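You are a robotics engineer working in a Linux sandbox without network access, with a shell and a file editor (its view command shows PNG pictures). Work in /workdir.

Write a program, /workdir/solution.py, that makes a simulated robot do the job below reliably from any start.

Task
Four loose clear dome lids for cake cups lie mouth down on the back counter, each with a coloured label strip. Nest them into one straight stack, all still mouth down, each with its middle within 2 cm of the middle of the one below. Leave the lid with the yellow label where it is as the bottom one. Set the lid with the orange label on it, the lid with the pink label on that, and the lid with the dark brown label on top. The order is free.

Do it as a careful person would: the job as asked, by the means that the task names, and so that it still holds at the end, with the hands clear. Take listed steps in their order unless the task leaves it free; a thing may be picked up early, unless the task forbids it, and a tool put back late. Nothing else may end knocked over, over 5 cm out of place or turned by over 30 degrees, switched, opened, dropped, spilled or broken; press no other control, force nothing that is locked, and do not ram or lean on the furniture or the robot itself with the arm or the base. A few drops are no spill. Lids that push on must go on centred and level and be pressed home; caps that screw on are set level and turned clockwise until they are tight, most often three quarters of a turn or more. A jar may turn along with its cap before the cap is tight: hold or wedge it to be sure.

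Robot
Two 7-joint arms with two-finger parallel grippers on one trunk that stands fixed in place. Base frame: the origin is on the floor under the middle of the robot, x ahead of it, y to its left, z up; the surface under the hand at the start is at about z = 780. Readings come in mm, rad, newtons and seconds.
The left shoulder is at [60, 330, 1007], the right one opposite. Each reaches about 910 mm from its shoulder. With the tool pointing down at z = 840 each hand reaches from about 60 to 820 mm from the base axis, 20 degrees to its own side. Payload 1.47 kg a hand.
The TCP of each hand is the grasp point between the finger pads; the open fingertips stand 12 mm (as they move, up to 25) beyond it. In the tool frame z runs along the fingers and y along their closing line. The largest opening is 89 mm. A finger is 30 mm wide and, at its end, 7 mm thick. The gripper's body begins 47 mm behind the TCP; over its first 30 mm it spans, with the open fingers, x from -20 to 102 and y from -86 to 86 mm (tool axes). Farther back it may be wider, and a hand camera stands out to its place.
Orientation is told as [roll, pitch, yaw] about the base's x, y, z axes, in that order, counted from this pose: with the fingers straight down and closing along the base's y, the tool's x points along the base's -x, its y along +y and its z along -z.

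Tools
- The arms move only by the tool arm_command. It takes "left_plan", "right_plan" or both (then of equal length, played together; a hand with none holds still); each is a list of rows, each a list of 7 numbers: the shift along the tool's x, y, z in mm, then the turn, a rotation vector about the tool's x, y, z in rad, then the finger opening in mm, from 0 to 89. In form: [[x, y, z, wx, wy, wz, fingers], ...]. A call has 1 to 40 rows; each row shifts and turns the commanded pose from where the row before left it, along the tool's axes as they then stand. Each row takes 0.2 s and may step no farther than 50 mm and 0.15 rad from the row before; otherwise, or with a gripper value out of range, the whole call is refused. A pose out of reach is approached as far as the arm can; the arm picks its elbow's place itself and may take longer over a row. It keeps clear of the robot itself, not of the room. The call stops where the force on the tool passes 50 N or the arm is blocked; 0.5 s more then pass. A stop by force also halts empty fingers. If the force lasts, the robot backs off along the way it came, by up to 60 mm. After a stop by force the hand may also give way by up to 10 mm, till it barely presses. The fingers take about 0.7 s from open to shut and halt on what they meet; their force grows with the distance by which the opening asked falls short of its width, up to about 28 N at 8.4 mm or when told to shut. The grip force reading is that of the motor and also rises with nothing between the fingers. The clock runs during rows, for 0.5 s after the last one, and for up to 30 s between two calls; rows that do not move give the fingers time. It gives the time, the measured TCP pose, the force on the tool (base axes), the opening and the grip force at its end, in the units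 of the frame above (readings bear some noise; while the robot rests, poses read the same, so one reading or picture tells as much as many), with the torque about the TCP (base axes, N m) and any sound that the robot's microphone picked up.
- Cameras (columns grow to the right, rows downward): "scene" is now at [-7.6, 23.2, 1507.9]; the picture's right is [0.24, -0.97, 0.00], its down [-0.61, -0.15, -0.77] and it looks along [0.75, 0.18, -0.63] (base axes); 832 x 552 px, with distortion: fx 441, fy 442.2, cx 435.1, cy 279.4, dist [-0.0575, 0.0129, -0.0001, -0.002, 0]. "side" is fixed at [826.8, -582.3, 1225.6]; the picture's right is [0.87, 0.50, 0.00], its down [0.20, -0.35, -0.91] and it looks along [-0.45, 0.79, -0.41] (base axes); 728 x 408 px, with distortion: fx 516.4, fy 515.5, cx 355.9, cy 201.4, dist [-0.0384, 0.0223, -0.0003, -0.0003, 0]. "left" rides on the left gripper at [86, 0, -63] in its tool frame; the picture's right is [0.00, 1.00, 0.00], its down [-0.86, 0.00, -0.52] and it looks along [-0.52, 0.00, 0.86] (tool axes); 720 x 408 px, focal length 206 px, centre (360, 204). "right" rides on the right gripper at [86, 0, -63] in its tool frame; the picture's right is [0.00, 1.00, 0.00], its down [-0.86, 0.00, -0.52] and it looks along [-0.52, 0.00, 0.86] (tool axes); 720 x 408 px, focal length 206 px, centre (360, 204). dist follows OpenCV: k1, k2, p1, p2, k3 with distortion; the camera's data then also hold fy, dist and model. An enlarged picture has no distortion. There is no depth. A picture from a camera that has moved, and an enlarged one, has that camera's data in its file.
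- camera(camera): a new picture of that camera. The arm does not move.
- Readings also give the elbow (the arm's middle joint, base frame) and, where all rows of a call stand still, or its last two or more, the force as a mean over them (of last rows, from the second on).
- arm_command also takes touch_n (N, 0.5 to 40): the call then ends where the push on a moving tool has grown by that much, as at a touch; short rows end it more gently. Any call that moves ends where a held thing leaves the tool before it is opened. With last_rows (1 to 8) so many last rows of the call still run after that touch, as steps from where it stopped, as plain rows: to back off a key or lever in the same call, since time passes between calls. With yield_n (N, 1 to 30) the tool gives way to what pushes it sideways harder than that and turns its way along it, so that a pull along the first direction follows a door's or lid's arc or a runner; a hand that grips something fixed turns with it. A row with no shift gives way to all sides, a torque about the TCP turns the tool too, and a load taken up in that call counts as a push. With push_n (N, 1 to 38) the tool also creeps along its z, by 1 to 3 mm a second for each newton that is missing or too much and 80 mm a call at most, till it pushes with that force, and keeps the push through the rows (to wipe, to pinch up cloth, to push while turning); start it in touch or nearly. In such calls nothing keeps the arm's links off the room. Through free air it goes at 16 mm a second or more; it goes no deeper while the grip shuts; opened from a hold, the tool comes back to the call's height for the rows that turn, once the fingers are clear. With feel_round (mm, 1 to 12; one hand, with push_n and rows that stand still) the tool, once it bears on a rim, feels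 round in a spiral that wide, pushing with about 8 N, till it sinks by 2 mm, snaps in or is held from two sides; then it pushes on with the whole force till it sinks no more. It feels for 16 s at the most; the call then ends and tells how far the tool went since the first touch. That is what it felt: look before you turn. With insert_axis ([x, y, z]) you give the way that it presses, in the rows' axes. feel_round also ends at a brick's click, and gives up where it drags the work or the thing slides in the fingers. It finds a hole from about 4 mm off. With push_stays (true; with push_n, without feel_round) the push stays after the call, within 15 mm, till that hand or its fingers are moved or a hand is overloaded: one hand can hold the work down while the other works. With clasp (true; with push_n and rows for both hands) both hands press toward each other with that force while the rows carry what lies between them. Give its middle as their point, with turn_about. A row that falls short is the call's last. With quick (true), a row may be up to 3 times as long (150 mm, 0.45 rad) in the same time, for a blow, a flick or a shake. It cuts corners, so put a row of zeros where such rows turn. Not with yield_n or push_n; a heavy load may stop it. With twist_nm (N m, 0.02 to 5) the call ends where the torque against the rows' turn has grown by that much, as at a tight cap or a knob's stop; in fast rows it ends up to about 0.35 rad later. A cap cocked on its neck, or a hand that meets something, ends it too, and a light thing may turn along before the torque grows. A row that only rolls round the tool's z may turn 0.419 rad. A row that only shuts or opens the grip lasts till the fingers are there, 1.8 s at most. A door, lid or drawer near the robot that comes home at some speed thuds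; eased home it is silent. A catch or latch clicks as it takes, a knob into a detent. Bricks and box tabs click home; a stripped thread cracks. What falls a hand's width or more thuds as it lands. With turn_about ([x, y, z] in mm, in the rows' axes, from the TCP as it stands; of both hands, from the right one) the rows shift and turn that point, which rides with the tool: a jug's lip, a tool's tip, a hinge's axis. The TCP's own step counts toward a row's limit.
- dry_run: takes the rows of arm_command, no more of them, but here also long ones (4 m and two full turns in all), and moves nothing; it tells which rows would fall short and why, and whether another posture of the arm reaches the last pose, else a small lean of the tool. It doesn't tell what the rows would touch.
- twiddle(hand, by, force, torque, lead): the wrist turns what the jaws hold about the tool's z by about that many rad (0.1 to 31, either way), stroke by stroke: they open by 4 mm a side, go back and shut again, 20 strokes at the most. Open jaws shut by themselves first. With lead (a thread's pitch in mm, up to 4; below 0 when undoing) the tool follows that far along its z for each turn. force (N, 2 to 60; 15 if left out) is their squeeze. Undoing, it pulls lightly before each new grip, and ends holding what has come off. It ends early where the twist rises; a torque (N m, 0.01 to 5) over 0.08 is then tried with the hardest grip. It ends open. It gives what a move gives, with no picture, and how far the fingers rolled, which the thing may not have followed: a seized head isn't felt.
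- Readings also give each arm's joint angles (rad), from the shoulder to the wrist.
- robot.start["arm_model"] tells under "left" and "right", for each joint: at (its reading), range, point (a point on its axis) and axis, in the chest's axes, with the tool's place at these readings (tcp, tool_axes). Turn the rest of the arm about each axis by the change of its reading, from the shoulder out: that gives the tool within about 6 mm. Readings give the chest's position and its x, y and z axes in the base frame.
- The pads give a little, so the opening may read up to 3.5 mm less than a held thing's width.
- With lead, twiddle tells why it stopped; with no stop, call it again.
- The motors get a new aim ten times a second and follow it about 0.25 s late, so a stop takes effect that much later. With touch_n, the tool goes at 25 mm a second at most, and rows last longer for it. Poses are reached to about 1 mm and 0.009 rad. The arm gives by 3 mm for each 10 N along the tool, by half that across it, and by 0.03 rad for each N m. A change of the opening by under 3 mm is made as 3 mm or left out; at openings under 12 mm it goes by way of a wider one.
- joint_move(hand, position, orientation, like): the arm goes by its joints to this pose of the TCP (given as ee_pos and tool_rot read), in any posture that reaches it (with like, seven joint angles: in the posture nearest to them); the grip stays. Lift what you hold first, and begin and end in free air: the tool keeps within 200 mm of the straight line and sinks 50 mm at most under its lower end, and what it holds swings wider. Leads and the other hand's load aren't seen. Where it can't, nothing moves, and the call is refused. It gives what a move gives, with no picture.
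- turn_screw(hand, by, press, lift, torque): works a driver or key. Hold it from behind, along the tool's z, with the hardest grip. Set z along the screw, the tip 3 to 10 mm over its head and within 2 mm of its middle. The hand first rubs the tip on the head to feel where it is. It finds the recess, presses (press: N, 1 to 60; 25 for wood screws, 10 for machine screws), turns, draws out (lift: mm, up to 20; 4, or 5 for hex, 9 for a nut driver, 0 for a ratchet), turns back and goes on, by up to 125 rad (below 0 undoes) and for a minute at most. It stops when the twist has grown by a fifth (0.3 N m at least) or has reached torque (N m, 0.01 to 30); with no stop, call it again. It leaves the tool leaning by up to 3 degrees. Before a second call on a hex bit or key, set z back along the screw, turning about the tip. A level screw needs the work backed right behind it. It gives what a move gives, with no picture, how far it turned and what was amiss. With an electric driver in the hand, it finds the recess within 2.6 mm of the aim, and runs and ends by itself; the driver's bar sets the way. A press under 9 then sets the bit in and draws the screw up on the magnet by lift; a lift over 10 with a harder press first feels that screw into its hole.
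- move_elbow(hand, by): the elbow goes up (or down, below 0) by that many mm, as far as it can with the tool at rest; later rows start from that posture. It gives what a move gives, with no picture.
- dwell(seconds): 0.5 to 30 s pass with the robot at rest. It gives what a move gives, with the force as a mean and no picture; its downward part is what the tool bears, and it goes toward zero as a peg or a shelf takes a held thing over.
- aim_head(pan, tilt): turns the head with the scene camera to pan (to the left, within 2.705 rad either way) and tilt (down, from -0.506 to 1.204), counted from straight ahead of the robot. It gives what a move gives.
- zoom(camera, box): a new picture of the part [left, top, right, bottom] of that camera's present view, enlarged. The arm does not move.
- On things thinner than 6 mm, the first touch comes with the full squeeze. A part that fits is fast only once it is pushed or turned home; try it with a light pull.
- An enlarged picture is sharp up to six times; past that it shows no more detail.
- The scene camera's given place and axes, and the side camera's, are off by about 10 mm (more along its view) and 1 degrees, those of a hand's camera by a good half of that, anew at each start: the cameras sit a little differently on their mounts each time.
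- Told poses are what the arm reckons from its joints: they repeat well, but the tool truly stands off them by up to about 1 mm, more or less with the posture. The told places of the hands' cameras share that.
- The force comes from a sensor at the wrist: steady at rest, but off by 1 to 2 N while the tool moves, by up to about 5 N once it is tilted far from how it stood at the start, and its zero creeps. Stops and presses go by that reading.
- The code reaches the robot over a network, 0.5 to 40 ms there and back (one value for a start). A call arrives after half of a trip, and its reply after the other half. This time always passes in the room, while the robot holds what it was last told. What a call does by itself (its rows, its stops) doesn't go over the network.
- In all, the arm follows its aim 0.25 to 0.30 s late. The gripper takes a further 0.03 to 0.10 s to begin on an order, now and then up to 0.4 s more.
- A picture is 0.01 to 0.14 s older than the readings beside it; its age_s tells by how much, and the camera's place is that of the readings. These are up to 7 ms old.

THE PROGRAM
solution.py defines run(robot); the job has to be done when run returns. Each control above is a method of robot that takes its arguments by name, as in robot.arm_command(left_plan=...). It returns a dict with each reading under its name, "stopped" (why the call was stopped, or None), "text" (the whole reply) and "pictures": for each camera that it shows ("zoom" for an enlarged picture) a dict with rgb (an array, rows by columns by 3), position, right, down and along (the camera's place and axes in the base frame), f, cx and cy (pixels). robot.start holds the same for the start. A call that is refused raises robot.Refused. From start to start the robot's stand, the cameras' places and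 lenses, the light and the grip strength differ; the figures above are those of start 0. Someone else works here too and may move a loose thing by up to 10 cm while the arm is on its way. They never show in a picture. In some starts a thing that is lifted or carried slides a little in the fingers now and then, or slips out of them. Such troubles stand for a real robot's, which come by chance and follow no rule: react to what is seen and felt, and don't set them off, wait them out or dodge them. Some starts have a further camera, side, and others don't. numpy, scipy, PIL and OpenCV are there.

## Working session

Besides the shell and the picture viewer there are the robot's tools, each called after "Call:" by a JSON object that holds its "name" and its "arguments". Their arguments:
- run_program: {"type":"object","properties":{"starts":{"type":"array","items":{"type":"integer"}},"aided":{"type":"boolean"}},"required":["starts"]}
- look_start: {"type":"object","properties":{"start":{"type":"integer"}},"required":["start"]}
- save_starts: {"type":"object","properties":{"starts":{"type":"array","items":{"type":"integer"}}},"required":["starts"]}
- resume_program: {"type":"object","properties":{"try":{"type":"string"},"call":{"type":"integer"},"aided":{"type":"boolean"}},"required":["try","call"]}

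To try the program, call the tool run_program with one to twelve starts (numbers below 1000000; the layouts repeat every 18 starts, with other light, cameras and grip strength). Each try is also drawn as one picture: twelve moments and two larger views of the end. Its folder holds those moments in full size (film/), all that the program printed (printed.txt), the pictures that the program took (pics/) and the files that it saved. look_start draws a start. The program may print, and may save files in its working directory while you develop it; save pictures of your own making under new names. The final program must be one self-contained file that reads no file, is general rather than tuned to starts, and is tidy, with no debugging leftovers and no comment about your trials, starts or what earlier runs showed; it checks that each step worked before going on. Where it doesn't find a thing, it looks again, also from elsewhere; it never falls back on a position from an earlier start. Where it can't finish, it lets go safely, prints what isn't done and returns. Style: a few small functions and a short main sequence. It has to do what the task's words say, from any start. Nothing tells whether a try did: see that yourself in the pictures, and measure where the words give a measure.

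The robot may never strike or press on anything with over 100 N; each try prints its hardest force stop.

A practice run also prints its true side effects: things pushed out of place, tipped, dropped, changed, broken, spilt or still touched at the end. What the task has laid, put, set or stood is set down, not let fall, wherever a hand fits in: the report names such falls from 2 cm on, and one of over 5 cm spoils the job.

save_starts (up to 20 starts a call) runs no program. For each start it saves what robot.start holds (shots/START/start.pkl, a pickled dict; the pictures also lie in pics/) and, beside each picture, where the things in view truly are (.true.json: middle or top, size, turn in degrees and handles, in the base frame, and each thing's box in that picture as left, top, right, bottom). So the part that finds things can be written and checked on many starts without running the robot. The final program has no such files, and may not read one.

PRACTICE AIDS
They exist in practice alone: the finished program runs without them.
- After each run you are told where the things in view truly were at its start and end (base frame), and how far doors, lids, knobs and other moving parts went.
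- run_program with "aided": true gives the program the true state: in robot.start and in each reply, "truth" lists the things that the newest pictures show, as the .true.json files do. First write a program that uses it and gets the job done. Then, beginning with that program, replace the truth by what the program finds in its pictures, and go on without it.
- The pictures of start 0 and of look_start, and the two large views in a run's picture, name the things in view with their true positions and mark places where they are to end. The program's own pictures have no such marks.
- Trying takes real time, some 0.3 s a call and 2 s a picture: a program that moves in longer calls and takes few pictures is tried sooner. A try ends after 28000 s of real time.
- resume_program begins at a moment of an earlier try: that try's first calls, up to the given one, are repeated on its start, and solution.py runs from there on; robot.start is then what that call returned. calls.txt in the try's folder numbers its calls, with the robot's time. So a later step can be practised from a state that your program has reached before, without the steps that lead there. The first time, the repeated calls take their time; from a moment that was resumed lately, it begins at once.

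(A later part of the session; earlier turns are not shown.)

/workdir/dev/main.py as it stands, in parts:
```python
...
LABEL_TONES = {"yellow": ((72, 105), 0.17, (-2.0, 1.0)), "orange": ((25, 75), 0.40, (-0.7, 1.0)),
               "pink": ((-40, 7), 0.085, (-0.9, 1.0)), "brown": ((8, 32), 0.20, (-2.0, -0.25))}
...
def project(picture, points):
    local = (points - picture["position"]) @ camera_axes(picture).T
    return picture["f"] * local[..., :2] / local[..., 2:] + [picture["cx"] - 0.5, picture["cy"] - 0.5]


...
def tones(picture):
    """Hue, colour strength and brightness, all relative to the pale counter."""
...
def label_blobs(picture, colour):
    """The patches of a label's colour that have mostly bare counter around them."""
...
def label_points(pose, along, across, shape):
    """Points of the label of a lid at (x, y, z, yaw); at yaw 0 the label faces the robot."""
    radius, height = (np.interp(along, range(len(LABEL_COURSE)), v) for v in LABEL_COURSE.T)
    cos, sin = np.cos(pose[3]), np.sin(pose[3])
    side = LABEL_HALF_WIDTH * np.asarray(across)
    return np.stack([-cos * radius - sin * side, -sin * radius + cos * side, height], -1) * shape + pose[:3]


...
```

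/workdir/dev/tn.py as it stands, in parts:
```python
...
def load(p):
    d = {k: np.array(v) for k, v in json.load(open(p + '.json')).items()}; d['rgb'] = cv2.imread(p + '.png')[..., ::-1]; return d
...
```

View /workdir/start0/pics/000_scene.png

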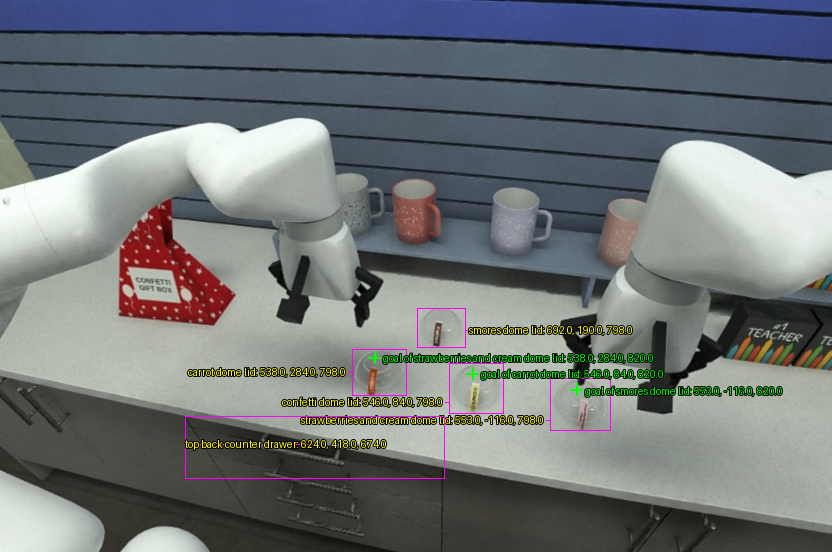

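```bash
cd /workdir && cut -c1-230 runs/012_start8/log.txt | head -90; ls runs/012_start8 runs/012_start8/pics | head -60
```

```text
1 t1.4 joint l [380.0, 400.5, 1000.4] op88.9 gf0.0 Fz-0.1 J[0.7, -0.7, -0.7]   
2 t2.7 joint r [378.9, -400.6, 999.5] op88.9 gf0.0 Fz0.1 J[0.7, -0.7, -0.7]   
3 aim_head  
4 zoom scene 
   FIND yellow [497.2  48.8 782.9] yaw 1 m 0.97 ERR [0.2 6.8 2.9] 0.26
5 aim_head  
6 zoom scene 
   FIND orange [493.4 251.9 782.8] yaw 2 m 0.95 ERR [1.4 9.9 2.8] 0.29
7 t8.1 joint l [529.8, 100.9, 950.5] op88.9 gf0.1 Fz-0.1 J[0.6, 0.2, -0.2]   
8 t9.9 arm_c l [480.5, 129.1, 900.1] op78.1 gf0.0 Fz-0.1 J[0.6, 0.1, -0.2]   
9 zoom left 
   CAL left [-4.9 -1.9 10. ]
10 t11.3 arm_c l [493.1, 251.8, 899.4] op78.1 gf0.1 Fz-0.3 J[0.5, -0.0, -0.3]   
11 t12.1 arm_c l [494.0, 252.2, 862.0] op78.1 gf0.0 Fz-0.3 J[0.5, 0.1, -0.3]   
12 zoom left 
   FIND orange [492.5 242.5 780.3] yaw 1 m 0.98 ERR [0.5 0.5 0.3] 0.31
13 t13.2 arm_c l [492.3, 242.0, 851.8] op78.1 gf0.1 Fz-0.1 J[0.5, 0.1, -0.3]   
14 t14.3 arm_c l [492.3, 241.9, 851.8] op40.0 gf0.0 Fz-0.2 J[0.5, 0.1, -0.3]   
15 t16.9 arm_c l [492.8, 242.0, 840.4] op40.0 gf0.4 Fz1.7 J[0.5, 0.1, -0.3] stopped in row 10 (left hand): TOUCH  
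16 t17.6 arm_c l [492.3, 242.1, 843.5] op40.0 gf0.0 Fz-0.4 J[0.5, 0.1, -0.3]   
17 t18.8 arm_c l [492.3, 242.2, 843.5] op78.1 gf0.1 Fz-0.2 J[0.5, 0.1, -0.3]   
18 t19.7 arm_c l [492.5, 242.3, 833.7] op78.1 gf0.1 Fz-0.1 J[0.5, 0.1, -0.3]   
19 t21.4 arm_c l [493.3, 242.5, 836.0] op52.4 gf4.6 Fz4.0 J[0.5, 0.1, -0.3]   
20 t22.4 arm_c l [492.5, 242.6, 849.7] op52.8 gf5.0 Fz-0.3 J[0.5, 0.1, -0.3]   orange:(493, 243, 794, 1, 0)
21 zoom left 
   FIND orange [493.  242.1 794.1] yaw 0 m 0.98 ERR [-0.  -0.9  0.1] 0.24
22 t23.8 arm_c l [492.6, 242.5, 880.5] op52.8 gf4.8 Fz-0.5 J[0.5, 0.0, -0.3]   orange:(492, 243, 825, 2, 0)
23 t25.2 arm_c l [497.3, 163.4, 880.0] op52.8 gf5.1 Fz-0.5 J[0.5, 0.1, -0.2]   orange:(497, 163, 824, 1, 0)
24 zoom left 
   FIND yellow [496.8  42.7 780.3] yaw 0 m 0.95 ERR [-0.2  0.7  0.3] 0.3
25 zoom left 
   FIND orange [497.6 164.1 824.4] yaw 1 m 0.98 ERR [0.6 0.1 0.4] 0.26
26 t28.0 arm_c l [496.9, 42.9, 880.4] op52.8 gf4.6 Fz-0.1 J[0.6, 0.3, -0.1]   orange:(497, 43, 825, 1, 0)
27 t29.1 arm_c l [496.8, 42.3, 863.1] op52.8 gf4.9 Fz-0.1 J[0.6, 0.3, -0.1]   orange:(497, 42, 807, 1, 0)
28 t31.8 arm_c l [496.1, 42.3, 857.1] op52.8 gf5.5 Fz-0.1 J[0.6, 0.3, -0.1] stopped in row 5 (left hand): TOUCH  orange:(496, 43, 801, 1, 0)
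29 t33.0 arm_c l [496.1, 42.3, 857.1] op77.7 gf0.0 Fz-0.2 J[0.6, 0.3, -0.1]   orange:(496, 43, 794, 1, 0)
30 t33.9 arm_c l [496.9, 42.7, 875.6] op77.7 gf0.0 Fz-0.3 J[0.6, 0.3, -0.1]   
31 zoom left 
   FIND orange [494.7  42.8 795.7] yaw 1 m 0.96 ERR [-1.3 -0.2  1.7] 0.23
32 t35.5 arm_c l [496.4, 42.7, 950.2] op77.7 gf0.0 Fz-0.2 J[0.6, 0.2, -0.0]   
33 t37.3 joint l [380.0, 400.1, 999.4] op77.7 gf0.2 Fz0.2 J[0.7, -0.7, -0.7]   
34 aim_head  
35 zoom scene 
   FIND pink [ 501.9 -154.8  781.1] yaw 0 m 0.93 ERR [0.9 3.2 1.1] 0.28
36 t41.2 joint r [530.0, -100.8, 950.0] op88.9 gf0.1 Fz0.0 J[0.6, 0.2, -0.2]   
37 t43.0 arm_c r [479.5, -129.3, 900.5] op78.1 gf0.0 Fz0.2 J[0.6, 0.1, -0.2]   
38 zoom right 
   CAL right [3.3 4.2 4.1]
39 t43.8 arm_c r [502.3, -154.7, 899.5] op78.1 gf0.0 Fz0.3 J[0.6, 0.1, -0.2]   
40 t44.6 arm_c r [502.5, -154.4, 862.5] op78.1 gf0.0 Fz0.3 J[0.6, 0.2, -0.2]   
41 zoom right 
   FIND pink [ 500.8 -158.4  780.4] yaw 1 m 0.97 ERR [-0.2 -0.4  0.4] 0.25
42 t45.6 arm_c r [499.7, -159.1, 851.3] op78.1 gf0.1 Fz0.0 J[0.6, 0.2, -0.2]   
43 t46.7 arm_c r [499.9, -158.9, 851.4] op40.0 gf0.0 Fz0.2 J[0.6, 0.2, -0.2]   
44 t49.0 arm_c r [500.4, -158.6, 841.5] op40.0 gf0.1 Fz0.5 J[0.6, 0.2, -0.2] stopped in row 9 (right hand): TOUCH  
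45 t49.8 arm_c r [500.2, -158.7, 845.0] op40.0 gf0.0 Fz0.4 J[0.6, 0.2, -0.2]   
46 t51.0 arm_c r [500.3, -158.6, 845.0] op78.1 gf0.1 Fz0.3 J[0.6, 0.2, -0.2]   
47 t51.9 arm_c r [500.9, -158.8, 835.0] op78.1 gf0.0 Fz0.2 J[0.6, 0.2, -0.2]   
48 t53.6 arm_c r [501.0, -158.5, 836.7] op52.4 gf6.4 Fz3.3 J[0.6, 0.2, -0.2]   
49 t54.6 arm_c r [500.7, -158.8, 850.6] op52.8 gf4.1 Fz0.3 J[0.6, 0.2, -0.2]   pink:(500, -158, 795, 2, 0)
50 zoom right 
   FIND pink [ 500.2 -158.9  795.8] yaw 1 m 0.97 ERR [ 0.2 -0.9  0.8] 0.29
51 t56.0 arm_c r [501.3, -158.3, 893.5] op52.8 gf3.4 Fz0.0 J[0.6, 0.1, -0.2]   pink:(501, -158, 837, 2, 0)
52 t57.4 arm_c r [494.4, -72.2, 894.2] op52.8 gf3.9 Fz0.5 J[0.6, 0.2, -0.1]   pink:(494, -72, 838, 2, 0)
53 zoom right 
   FIND orange [495.3  39.4 797.2] yaw 1 m 0.84 ERR [-0.7 -3.6  3.2] 0.35
54 zoom right 
   FIND pink [493.  -71.8 839.6] yaw 2 m 0.97 ERR [-0.  -0.8  1.6] 0.26
55 t59.8 arm_c r [496.7, 38.2, 893.6] op52.8 gf3.6 Fz0.3 J[0.8, 0.4, -0.1]   pink:(496, 39, 837, 2, 0)
56 t61.0 arm_c r [496.2, 38.9, 876.7] op52.8 gf3.5 Fz0.4 J[0.8, 0.4, -0.1]   pink:(495, 40, 821, 2, 0)
57 t62.8 arm_c r [496.4, 40.2, 871.4] op52.8 gf7.0 Fz1.6 J[0.8, 0.4, -0.1] stopped in row 5 (right hand): TOUCH  orange:(496, 41, 794, 1, 0) pink:(496, 41, 815, 2, 0)
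58 t63.8 arm_c r [496.6, 39.2, 871.4] op78.1 gf0.0 Fz0.4 J[0.8, 0.4, -0.1]   pink:(496, 41, 808, 1, 0)
59 t64.7 arm_c r [494.8, 39.3, 888.8] op78.1 gf0.0 Fz0.4 J[0.8, 0.4, -0.1]   
60 zoom right 
   FIND pink [495.1  40.9 809. ] yaw 1 m 0.97 ERR [-0.9 -0.1  2. ] 0.22
61 t66.3 arm_c r [494.8, 39.5, 950.1] op78.1 gf0.1 Fz0.2 J[0.7, 0.4, -0.1]   
62 t68.4 joint r [379.8, -400.6, 1000.1] op78.1 gf0.1 Fz0.5 J[0.7, -0.7, -0.7]   
63 aim_head  
64 zoom scene 
   FIND brown [650.5 154.1 779.5] yaw 1 m 0.86 ERR [ 5.5  8.1 -0.5] 0.28
65 t71.5 joint l [529.7, 98.1, 948.5] op77.7 gf0.1 Fz0.3 J[0.6, 0.2, -0.2]   
   CAL left [-4.9 -1.9 10. ]
66 t72.9 arm_c l [651.0, 155.3, 901.0] op77.7 gf0.0 Fz0.3 J[0.4, 0.6, -0.2]   
67 t73.7 arm_c l [651.4, 154.4, 863.9] op77.7 gf0.1 Fz1.1 J[0.4, 0.6, -0.2]   
68 zoom left 
   FIND brown [645.1 145.6 778.7] yaw 1 m 0.97 ERR [ 0.1 -0.4 -1.3] 0.29
69 t74.7 arm_c l [644.3, 146.7, 848.4] op77.7 gf0.0 Fz0.1 J[0.4, 0.6, -0.2]   
70 t75.9 arm_c l [643.9, 146.2, 848.1] op39.6 gf0.1 Fz-0.1 J[0.5, 0.6, -0.2]   
71 t77.8 arm_c l [644.3, 146.0, 841.2] op39.6 gf0.0 Fz0.0 J[0.4, 0.6, -0.2] stopped in row 7 (left hand): TOUCH  
72 t78.6 arm_c l [644.2, 146.3, 844.5] op39.6 gf0.1 Fz0.0 J[0.4, 0.6, -0.2]   
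runs/012_start8:
calls.txt
film
film.png
finds.pkl
log.txt
pics
printed.txt
solution.py

runs/012_start8/pics:
000_left.json
000_left.png
000_right.json
000_right.png
000_scene.json
000_scene.png
000_side.json
000_side.png
004_zoom.json
004_zoom.png
007_zoom.json
007_zoom.png
010_zoom.json
010_zoom.png
014_zoom.json
014_zoom.png
025_zoom.json
025_zoom.png
028_zoom.json
028_zoom.png
029_zoom.json
029_zoom.png
037_zoom.json
037_zoom.png
041_zoom.json
041_zoom.png
045_zoom.json
045_zoom.png
048_zoom.json
048_zoom.png
059_zoom.json
059_zoom.png
063_zoom.json
063_zoom.png
064_zoom.json
064_zoom.png
071_zoom.json
071_zoom.png
076_zoom.json
076_zoom.png
081_zoom.json
081_zoom.png
091_zoom.json
091_zoom.png
095_zoom.json
095_zoom.png
096_zoom.json
096_zoom.png
103_zoom.json
```

```bash
cd /workdir && cat > /tmp/v.py <<'E'
import pickle, numpy as np
from PIL import Image
ims=[]
for s in (0,6,7):
    V=pickle.load(open(f'runs/015_start{s}/views.pkl','rb'))
    for v in V:
        t=v['truth'][v['colour']]; y=v['truth']['yellow']
        print(s,v['colour'],v['level'],t['centre'],t['tilt'],t['yaw'],y['centre'],v['pics'][0]['rgb'].shape)
        ims.append(np.hstack([p['rgb'] for p in v['pics']]))
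print(t)
sel=ims[::2][:6]
im=Image.fromarray(np.vstack(sel)); im=im.resize((im.width*2//3,im.height*2//3)); im.save('/tmp/v.png'); print(im.size)
E
python3 /tmp/v.py; cat runs/017_start1/log.txt | cut -c1-200
```

```text
0 orange 1 [538.0, 79.0, 814.0] 13 -93.0 [547.0, 84.0, 798.0] (408, 720, 3)
0 orange 1 [538.0, 79.0, 815.0] 13 -93.0 [546.0, 85.0, 798.0] (408, 720, 3)
0 orange 1 [543.0, 82.0, 813.0] 2 -90.0 [545.0, 82.0, 798.0] (408, 720, 3)
0 pink 2 [572.0, 109.0, 825.0] 37 -65.0 [544.0, 82.0, 798.0] (408, 720, 3)
0 pink 2 [608.0, 155.0, 815.0] 20 -59.0 [544.0, 81.0, 798.0] (408, 720, 3)
0 pink 2 [608.0, 155.0, 815.0] 20 -59.0 [544.0, 81.0, 798.0] (408, 720, 3)
0 pink 2 [608.0, 155.0, 815.0] 20 -59.0 [544.0, 81.0, 798.0] (408, 720, 3)
6 orange 1 [567.0, 92.0, 817.0] 23 -91.0 [559.0, 74.0, 798.0] (408, 720, 3)
6 orange 1 [639.0, 130.0, 832.0] 5 -133.0 [587.0, 111.0, 798.0] (408, 720, 3)
6 orange 1 [679.0, 155.0, 834.0] 2 -124.0 [612.0, 123.0, 798.0] (408, 720, 3)
6 orange 1 [564.0, 116.0, 815.0] 20 -95.0 [580.0, 111.0, 798.0] (408, 720, 3)
6 orange 1 [564.0, 116.0, 815.0] 20 -95.0 [580.0, 111.0, 798.0] (408, 720, 3)
6 orange 1 [569.0, 116.0, 815.0] 12 -96.0 [578.0, 112.0, 798.0] (408, 720, 3)
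6 orange 1 [569.0, 116.0, 815.0] 12 -96.0 [578.0, 112.0, 798.0] (408, 720, 3)
7 orange 1 [524.0, 56.0, 819.0] 24 -80.0 [491.0, 23.0, 798.0] (408, 720, 3)
7 orange 1 [560.0, 85.0, 811.0] 15 -77.0 [491.0, 24.0, 798.0] (408, 720, 3)
7 orange 1 [560.0, 85.0, 811.0] 15 -77.0 [491.0, 24.0, 798.0] (408, 720, 3)
7 orange 1 [560.0, 85.0, 811.0] 15 -77.0 [491.0, 24.0, 798.0] (408, 720, 3)
{'name': 'carrot dome lid', 'centre': [560.0, 85.0, 811.0], 'size': [111.0, 111.0, 37.0], 'yaw': -77.0, 'tilt': 15, 'foot_top_z': [775.0, 847.0]}
(960, 1632)
o47 shut op50.8 gf9.4 Fz3.5  | op50.5 gf8.5 | gf9.0 dz1 t0 | gf8.8 dz1 t0 | gf9.2 dz1 t0 | gf8.7 dz1 t0 y-85.0
low45 shut op51.3 gf17.2 Fz8.7  | op49.6 gf12.3 | gf11.8 dz3 t0 | gf11.9 dz2 t0 | gf11.9 dz3 t0 | gf11.9 dz3 t0 y-84.0
o43 shut op49.6 gf17.5 Fz5.7  | op49.3 gf14.8 | gf14.8 dz2 t0 | gf14.2 dz1 t0 | gf14.8 dz2 t0 | gf14.8 dz1 t0 y-85.0
o37 shut op48.7 gf27.7 Fz7.0  | op48.1 gf27.2 | gf27.0 dz1 t0 | gf0.0 dz44 t0 LOST 3.4 y-79.0
o47 shut op50.5 gf9.8 Fz7.2  | op49.9 gf8.6 | gf8.8 dz1 t0 | gf0.1 dz42 t1 LOST 3.5 y-116.0
o37 shut op49.3 gf27.9 Fz3.5  | op47.3 gf26.7 | gf26.4 dz1 t0 | gf26.1 dz1 t0 | gf26.4 dz0 t0 | gf26.8 dz1 t0 y-114.0
low45 shut op48.7 gf12.5 Fz5.3  | op48.7 gf11.5 | gf11.2 dz2 t0 | gf0.1 dz40 t3 LOST 3.9 y-125.0
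o43 shut op49.9 gf17.1 Fz5.7  | op49.6 gf14.7 | gf15.0 dz1 t0 | gf14.9 dz1 t0 | gf15.3 dz1 t0 | gf14.6 dz1 t0 y-125.0
o43 shut op50.8 gf18.5 Fz5.1  | op49.6 gf14.2 | gf15.6 dz1 t0 | gf16.1 dz1 t1 | gf15.2 dz1 t0 | gf16.7 dz1 t0 y-126.0
o37 shut op51.3 gf26.8 Fz4.2 SPIKE | op50.5 gf4.7 | gf27.0 dz2 t0 | gf27.1 dz1 t0 | gf0.0 dz44 t0 LOST 4.6 y-114.0
o47 shut op49.9 gf8.5 Fz0.2  | op49.9 gf8.1 | gf7.8 dz0 t1 | gf8.0 dz-0 t1 | gf7.3 dz0 t0 | gf7.3 dz-0 t1 y-113.0
low45 shut op49.3 gf12.1 Fz3.2  | op48.7 gf11.1 | gf11.7 dz1 t1 | gf11.1 dz1 t1 | gf11.7 dz1 t1 | gf11.5 dz2 t1 y-112.0
o47 shut op49.6 gf8.4 Fz2.7  | op46.4 gf0.0 LOST 1.0 y-111.0
o37 shut op55.7 gf0.6 Fz-0.4 SPIKE | op46.4 gf25.2 | gf27.1 dz1 t0 | gf24.4 dz2 t0 | gf23.8 dz1 t0 | gf24.0 dz1 t0 y-110.0
low45 shut op48.4 gf11.6 Fz5.8  | op48.4 gf10.2 | gf10.7 dz2 t1 | gf10.9 dz2 t0 | gf10.7 dz2 t0 | gf10.6 dz2 t1 y-110.0
o43 shut op48.7 gf17.7 Fz6.8  | op47.6 gf13.3 | gf13.4 dz1 t1 | gf0.0 dz44 t0 LOST 3.8 y-99.0
```

View /tmp/v.png

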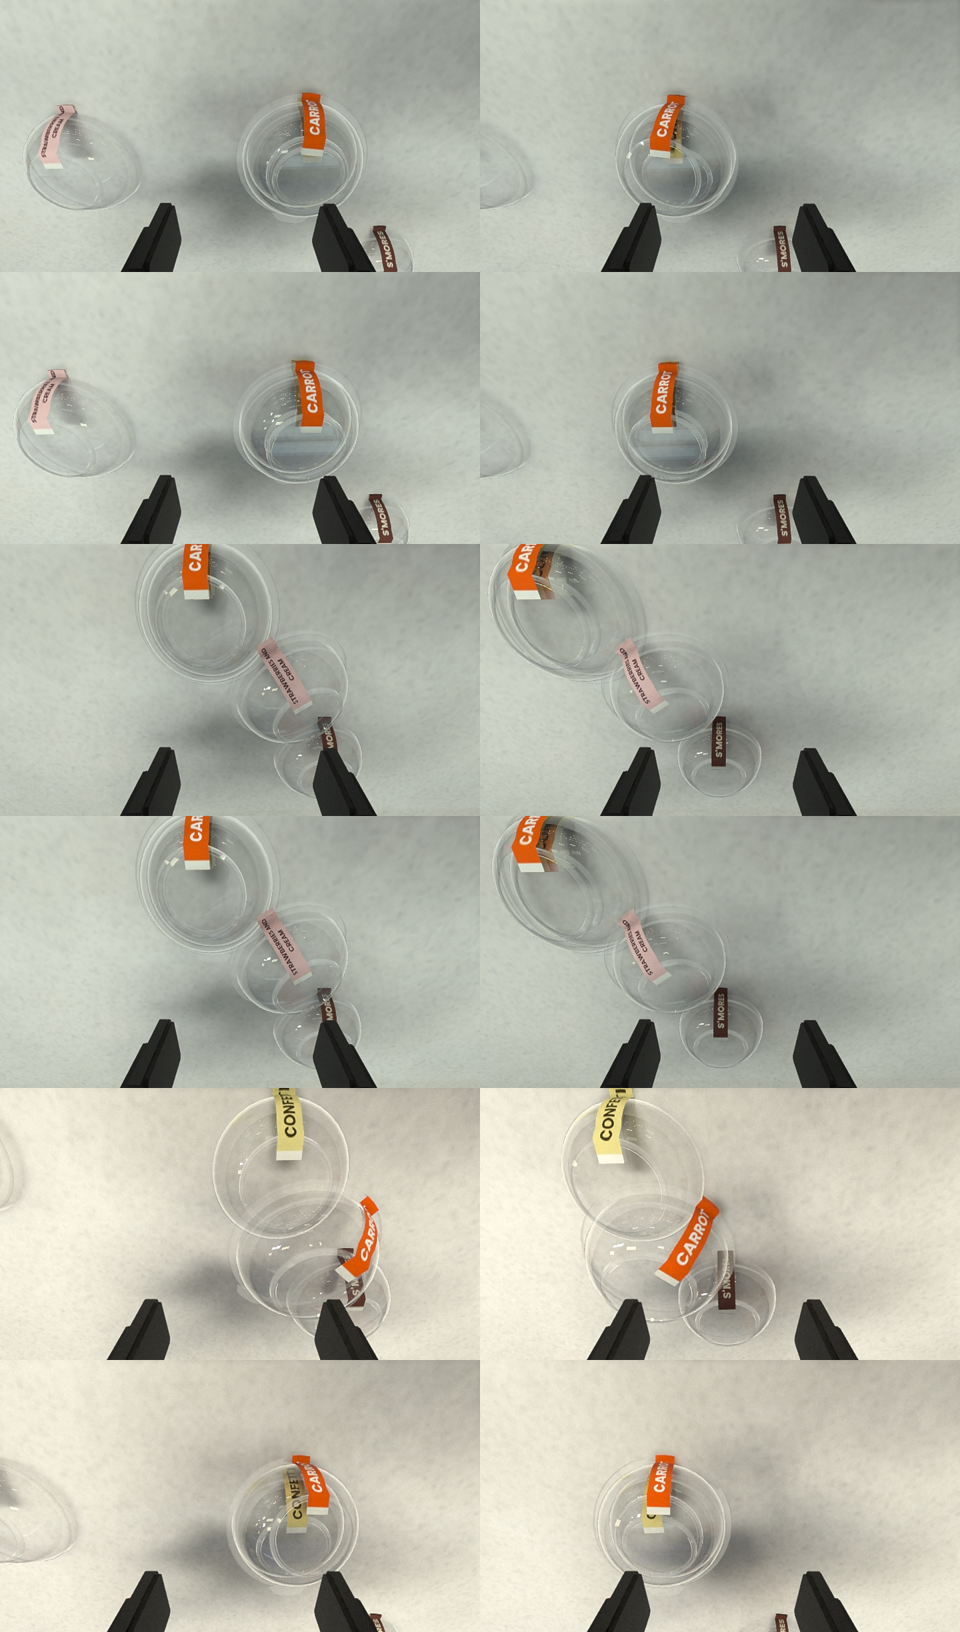

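```bash
cd /workdir && cat > dev/masks.py <<'E'
import sys, pickle, glob, numpy as np, cv2
sys.path.insert(0,'dev')
import main as M
from PIL import Image
E=[]
for f in sorted(glob.glob('runs/01[12]_start*/finds.pkl')):
    for i,e in enumerate(pickle.load(open(f,'rb'))):
        e['id']=f[5:-10]+f':{i}'; E.append(e)
def crop(e, w=110):
    pic=e['pic']; t=e['truth']
    c=M.project(pic,np.array(t[:3])+[-38*np.cos(np.radians(t[3])),38*np.sin(np.radians(-t[3]))*1,22]).astype(int)
    hue,st,br=M.tones(pic)
    (h0,h1),least,(d,l)=M.LABEL_TONES[e['colour']]
    mask=(hue>h0)&(hue<h1)&(st>least)&(br>d)&(br<l)
    v=pic['rgb'].copy(); v[mask]=(0,255,0)
    for b in M.label_blobs(pic,e['colour']): v[b]=(0,0,255)
    out=[]
    for im in (pic['rgb'],v):
        im=cv2.copyMakeBorder(im,200,200,200,200,cv2.BORDER_CONSTANT)
        out.append(im[c[1]+200-w:c[1]+200+w,c[0]+200-60:c[0]+200+60])
    return np.hstack(out)
if __name__=='__main__':
    col=sys.argv[1]
    sel=[e for e in E if e['colour']==col and e['truth'] and e['args'][1]<400 and len(e['args'])<3 and 790<e['truth'][2]<825 and e['truth'][4]<3]
    ims=[crop(e) for e in sel][:int(sys.argv[2])]
    ims=[i for i in ims if i.shape==ims[0].shape]
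    while len(ims)%6: ims.append(ims[0]*0)
    Image.fromarray(np.vstack([np.hstack(ims[i:i+6]) for i in range(0,len(ims),6)])).save('/tmp/m.png')
E
python3 dev/masks.py orange 30
```

```text
(no output)
```

View /tmp/m.png

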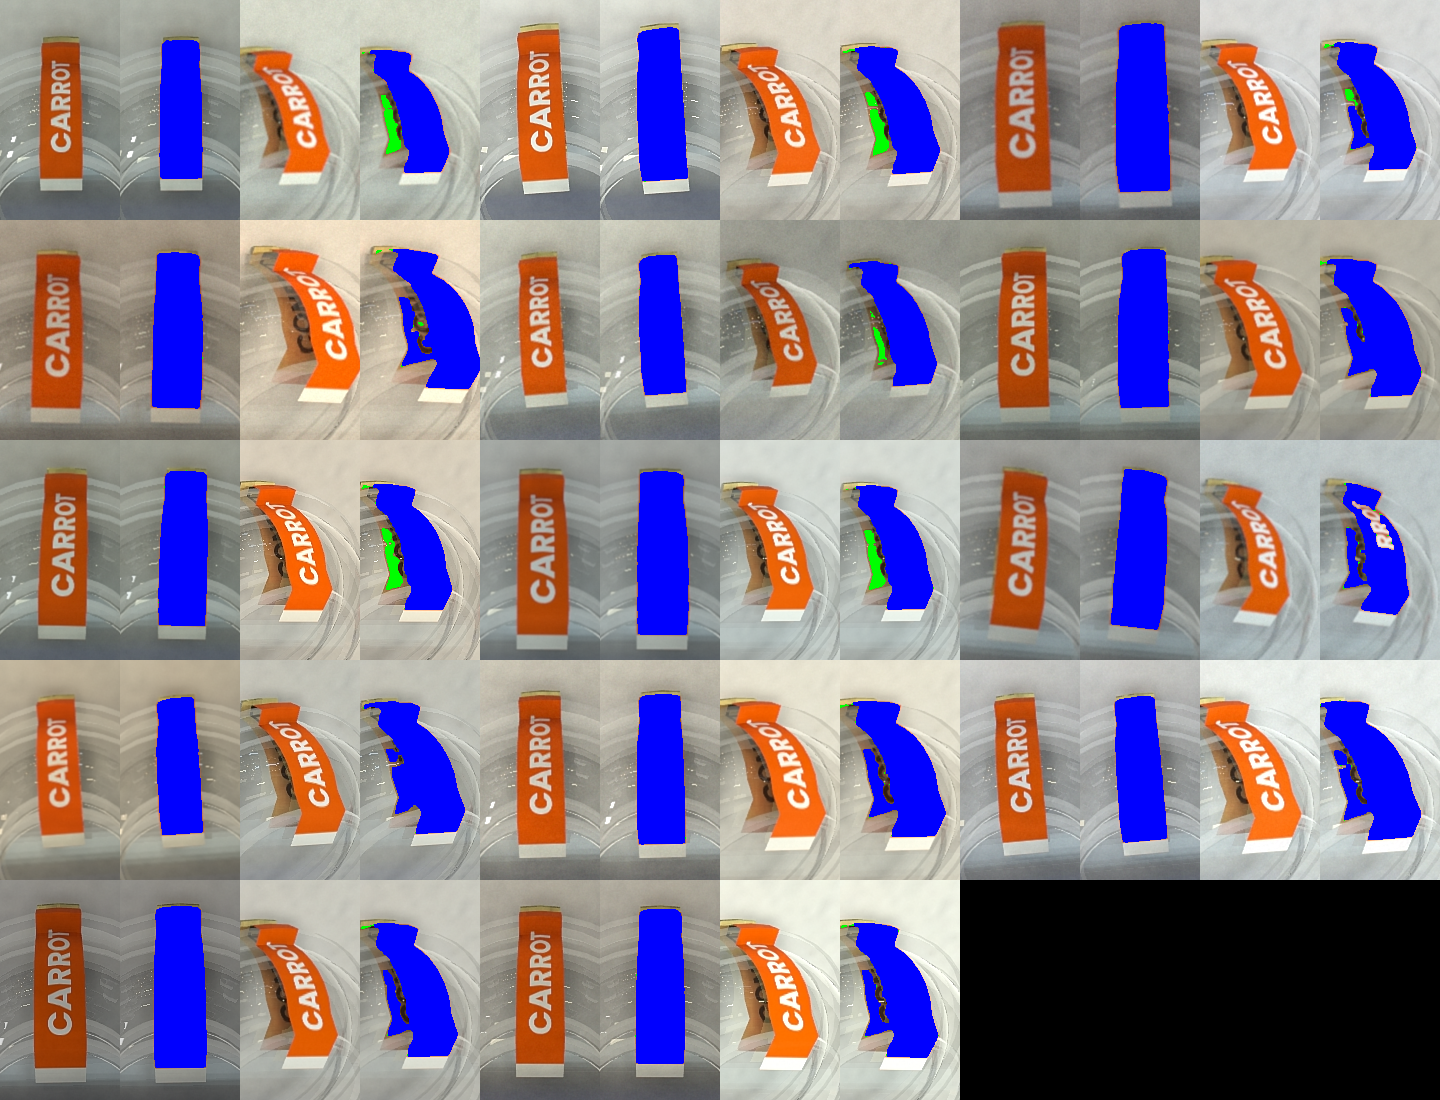

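```bash
cd /workdir && python3 dev/masks.py pink 18 && cp /tmp/m.png /tmp/m1.png && python3 dev/masks.py brown 12 && python3 -c "
from PIL import Image; import numpy as np
Image.fromarray(np.vstack([np.array(Image.open(f)) for f in ('/tmp/m1.png','/tmp/m.png')])).save('/tmp/m.png')"
```

```text
(no output)
```

View /tmp/m.png

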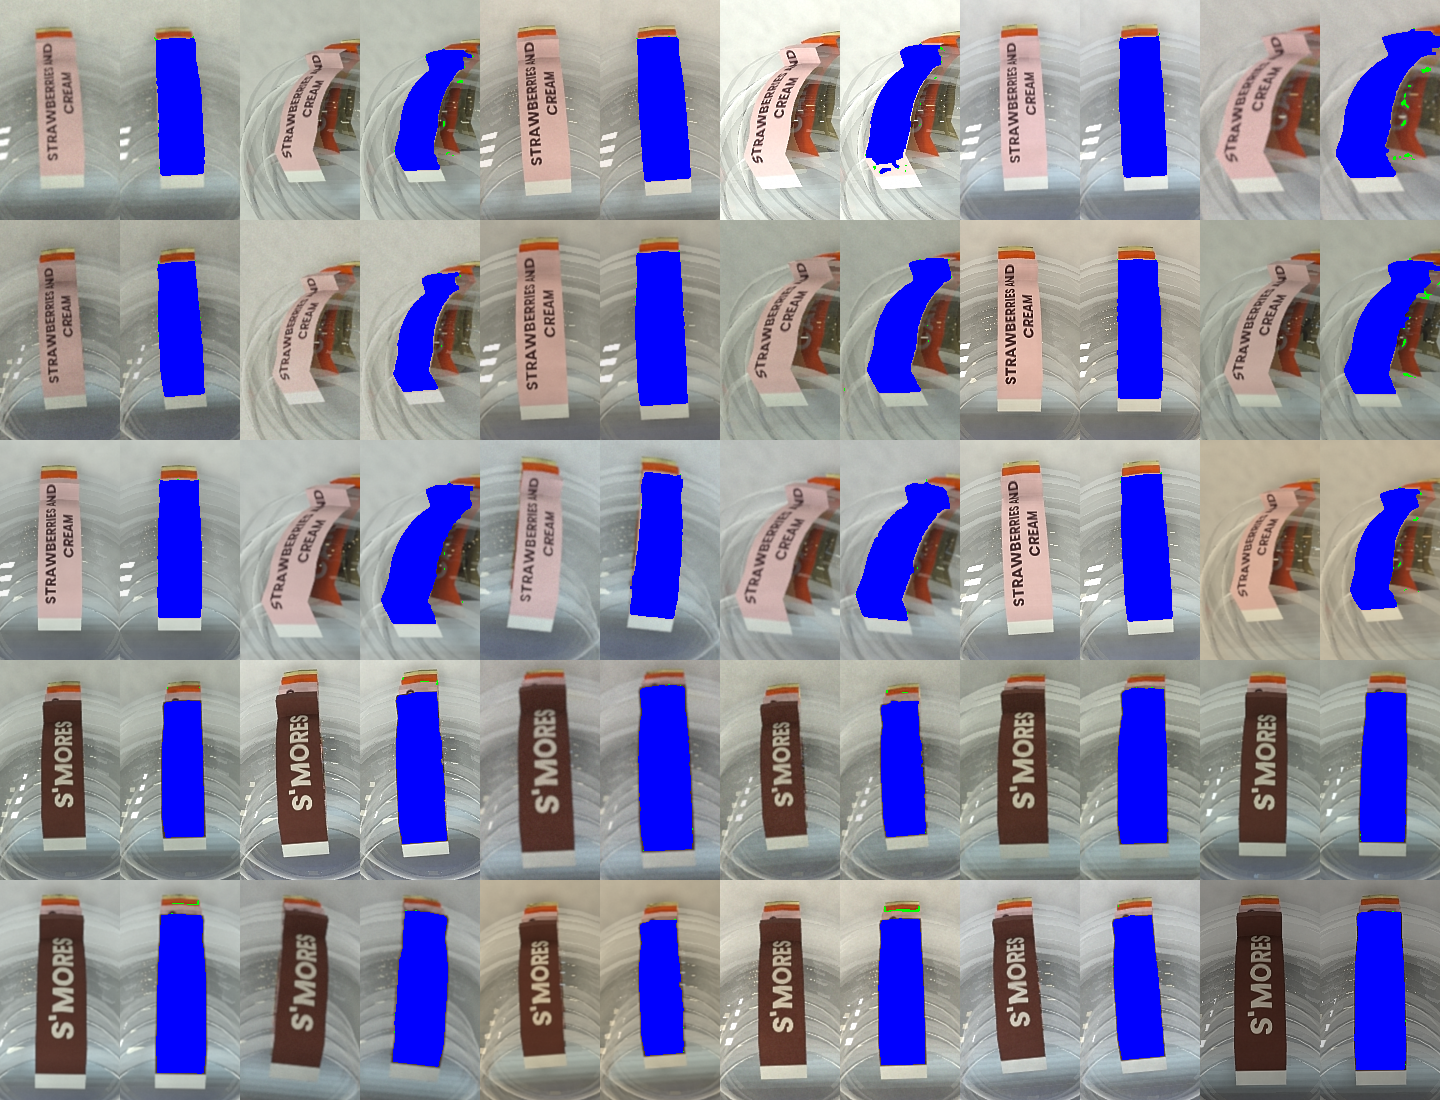

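```bash
cd /workdir && cat > dev/tonestats.py <<'E'
import sys; sys.path.insert(0,'dev')
from masks import *
for col in M.ORDER:
  for kind in ('scene','hand'):
    rows=[]
    for e in E:
        if e['colour']!=col or not e['truth'] or e['truth'][4]>2 or e['got'] is None: continue
        if (e['args'][1]>400)!=(kind=='scene'): continue
        pic=e['pic']; pose=np.r_[e['got'][0],e['got'][1]]
        a,c=np.meshgrid(np.linspace(0.3,5.5,40),[-.75,-.65,.65,.75])
        px=M.project(pic,M.label_points(pose,a.ravel(),c.ravel(),1.0)).round().astype(int)
        ok=(px>=0).all(1)&(px[:,0]<pic['rgb'].shape[1])&(px[:,1]<pic['rgb'].shape[0]); px=px[ok]
        T=[t[px[:,1],px[:,0]] for t in M.tones(pic)]
        rows.append([np.percentile(t,[15,50,85]) for t in T]+[np.median(pic['rgb'][px[:,1],px[:,0]],0)])
    R=np.array(rows)
    print(col,kind,len(R))
    for k,n in enumerate(['hue','str','bri','rgb']): print('   ',n,'min',R[:,k].min(0).round(2),'med',np.median(R[:,k],0).round(2),'max',R[:,k].max(0).round(2))
    print('   clipped', (R[:,3,0]>=250).sum())
E
python3 dev/tonestats.py
```

```text
yellow scene 16
    hue min [81.47 82.05 83.21] med [82.82 83.52 84.18] max [84.07 85.25 86.89]
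    str min [0.24 0.27 0.3 ] med [0.28 0.31 0.33] max [0.3  0.32 0.34]
    bri min [-0.14  0.01  0.06] med [-0.09  0.04  0.1 ] max [-0.03  0.12  0.15]
    rgb min [197.  186.  117.5] med [220.25 211.5  143.  ] max [251.  244.5 168. ]
   clipped 2
yellow hand 16
    hue min [81.34 81.84 82.48] med [82.76 83.38 84.03] max [83.62 84.26 85.53]
    str min [0.31 0.35 0.37] med [0.35 0.37 0.38] max [0.37 0.38 0.4 ]
    bri min [-0.14 -0.    0.03] med [-0.09  0.05  0.08] max [-0.01  0.11  0.14]
    rgb min [176. 172. 111.] med [213.5 205.  129.5] max [240.  234.  154.5]
   clipped 0
orange scene 17
    hue min [28.18 34.23 40.99] med [36.23 41.6  46.91] max [43.77 49.4  54.02]
    str min [0.65 0.73 0.83] med [0.79 0.88 1.01] max [0.99 1.08 1.26]
    bri min [-0.12 -0.01  0.02] med [-0.06  0.05  0.1 ] max [0.05 0.15 0.17]
    rgb min [184.   81.   16.5] med [216.  93.  33.] max [235. 114.  50.]
   clipped 0
orange hand 77
    hue min [-141.28   18.17   53.74] med [54.59 59.97 63.28] max [60.18 69.64 92.72]
    str min [0.   0.02 1.05] med [1.5  1.76 1.93] max [1.85 2.36 2.72]
    bri min [-0.33 -0.19 -0.07] med [-0.1  -0.02  0.03] max [0.08 0.17 0.19]
    rgb min [137.  53.   2.] med [183.5  76.    8.5] max [254. 173. 165.]
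   clipped 3
pink scene 17
    hue min [-7.45 -5.94 -3.33] med [-6.24 -3.07 -1.14] max [-3.64 -0.57  0.97]
    str min [0.08 0.12 0.15] med [0.13 0.15 0.18] max [0.15 0.17 0.2 ]
    bri min [-0.21 -0.08  0.05] med [-0.18 -0.06  0.09] max [-0.1  -0.    0.14]
    rgb min [175.  150.5 140. ] med [199. 173. 166.] max [235. 204. 191.]
   clipped 0
pink hand 73
    hue min [-112.85   -7.73   -4.06] med [-3.44 -1.24  0.92] max [ 2.46  5.08 78.21]
    str min [0.01 0.12 0.16] med [0.16 0.17 0.18] max [0.18 0.18 0.25]
    bri min [-0.58 -0.24 -0.11] med [-0.14 -0.01  0.04] max [0.03 0.12 0.16]
    rgb min [150.5 133.  124.5] med [202. 174. 164.] max [252.  218.  210.5]
   clipped 1
brown scene 14
    hue min [11.73 15.12 18.92] med [15.3  18.58 21.54] max [17.77 20.51 23.05]
    str min [0.21 0.26 0.3 ] med [0.26 0.31 0.36] max [0.35 0.4  0.44]
    bri min [-0.83 -0.67 -0.59] med [-0.78 -0.61 -0.53] max [-0.7  -0.58 -0.49]
    rgb min [76.  45.5 33. ] med [86.25 55.25 45.75] max [106.  71.  55.]
   clipped 0
brown hand 53
    hue min [12.67 14.52 16.1 ] med [14.48 15.94 17.35] max [16.53 17.7  19.36]
    str min [0.42 0.45 0.46] med [0.46 0.47 0.48] max [0.49 0.5  0.52]
    bri min [-1.03 -0.96 -0.87] med [-0.93 -0.82 -0.76] max [-0.78 -0.66 -0.63]
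    rgb min [55. 31. 25.] med [78. 47. 37.] max [97. 60. 50.]
   clipped 0
```

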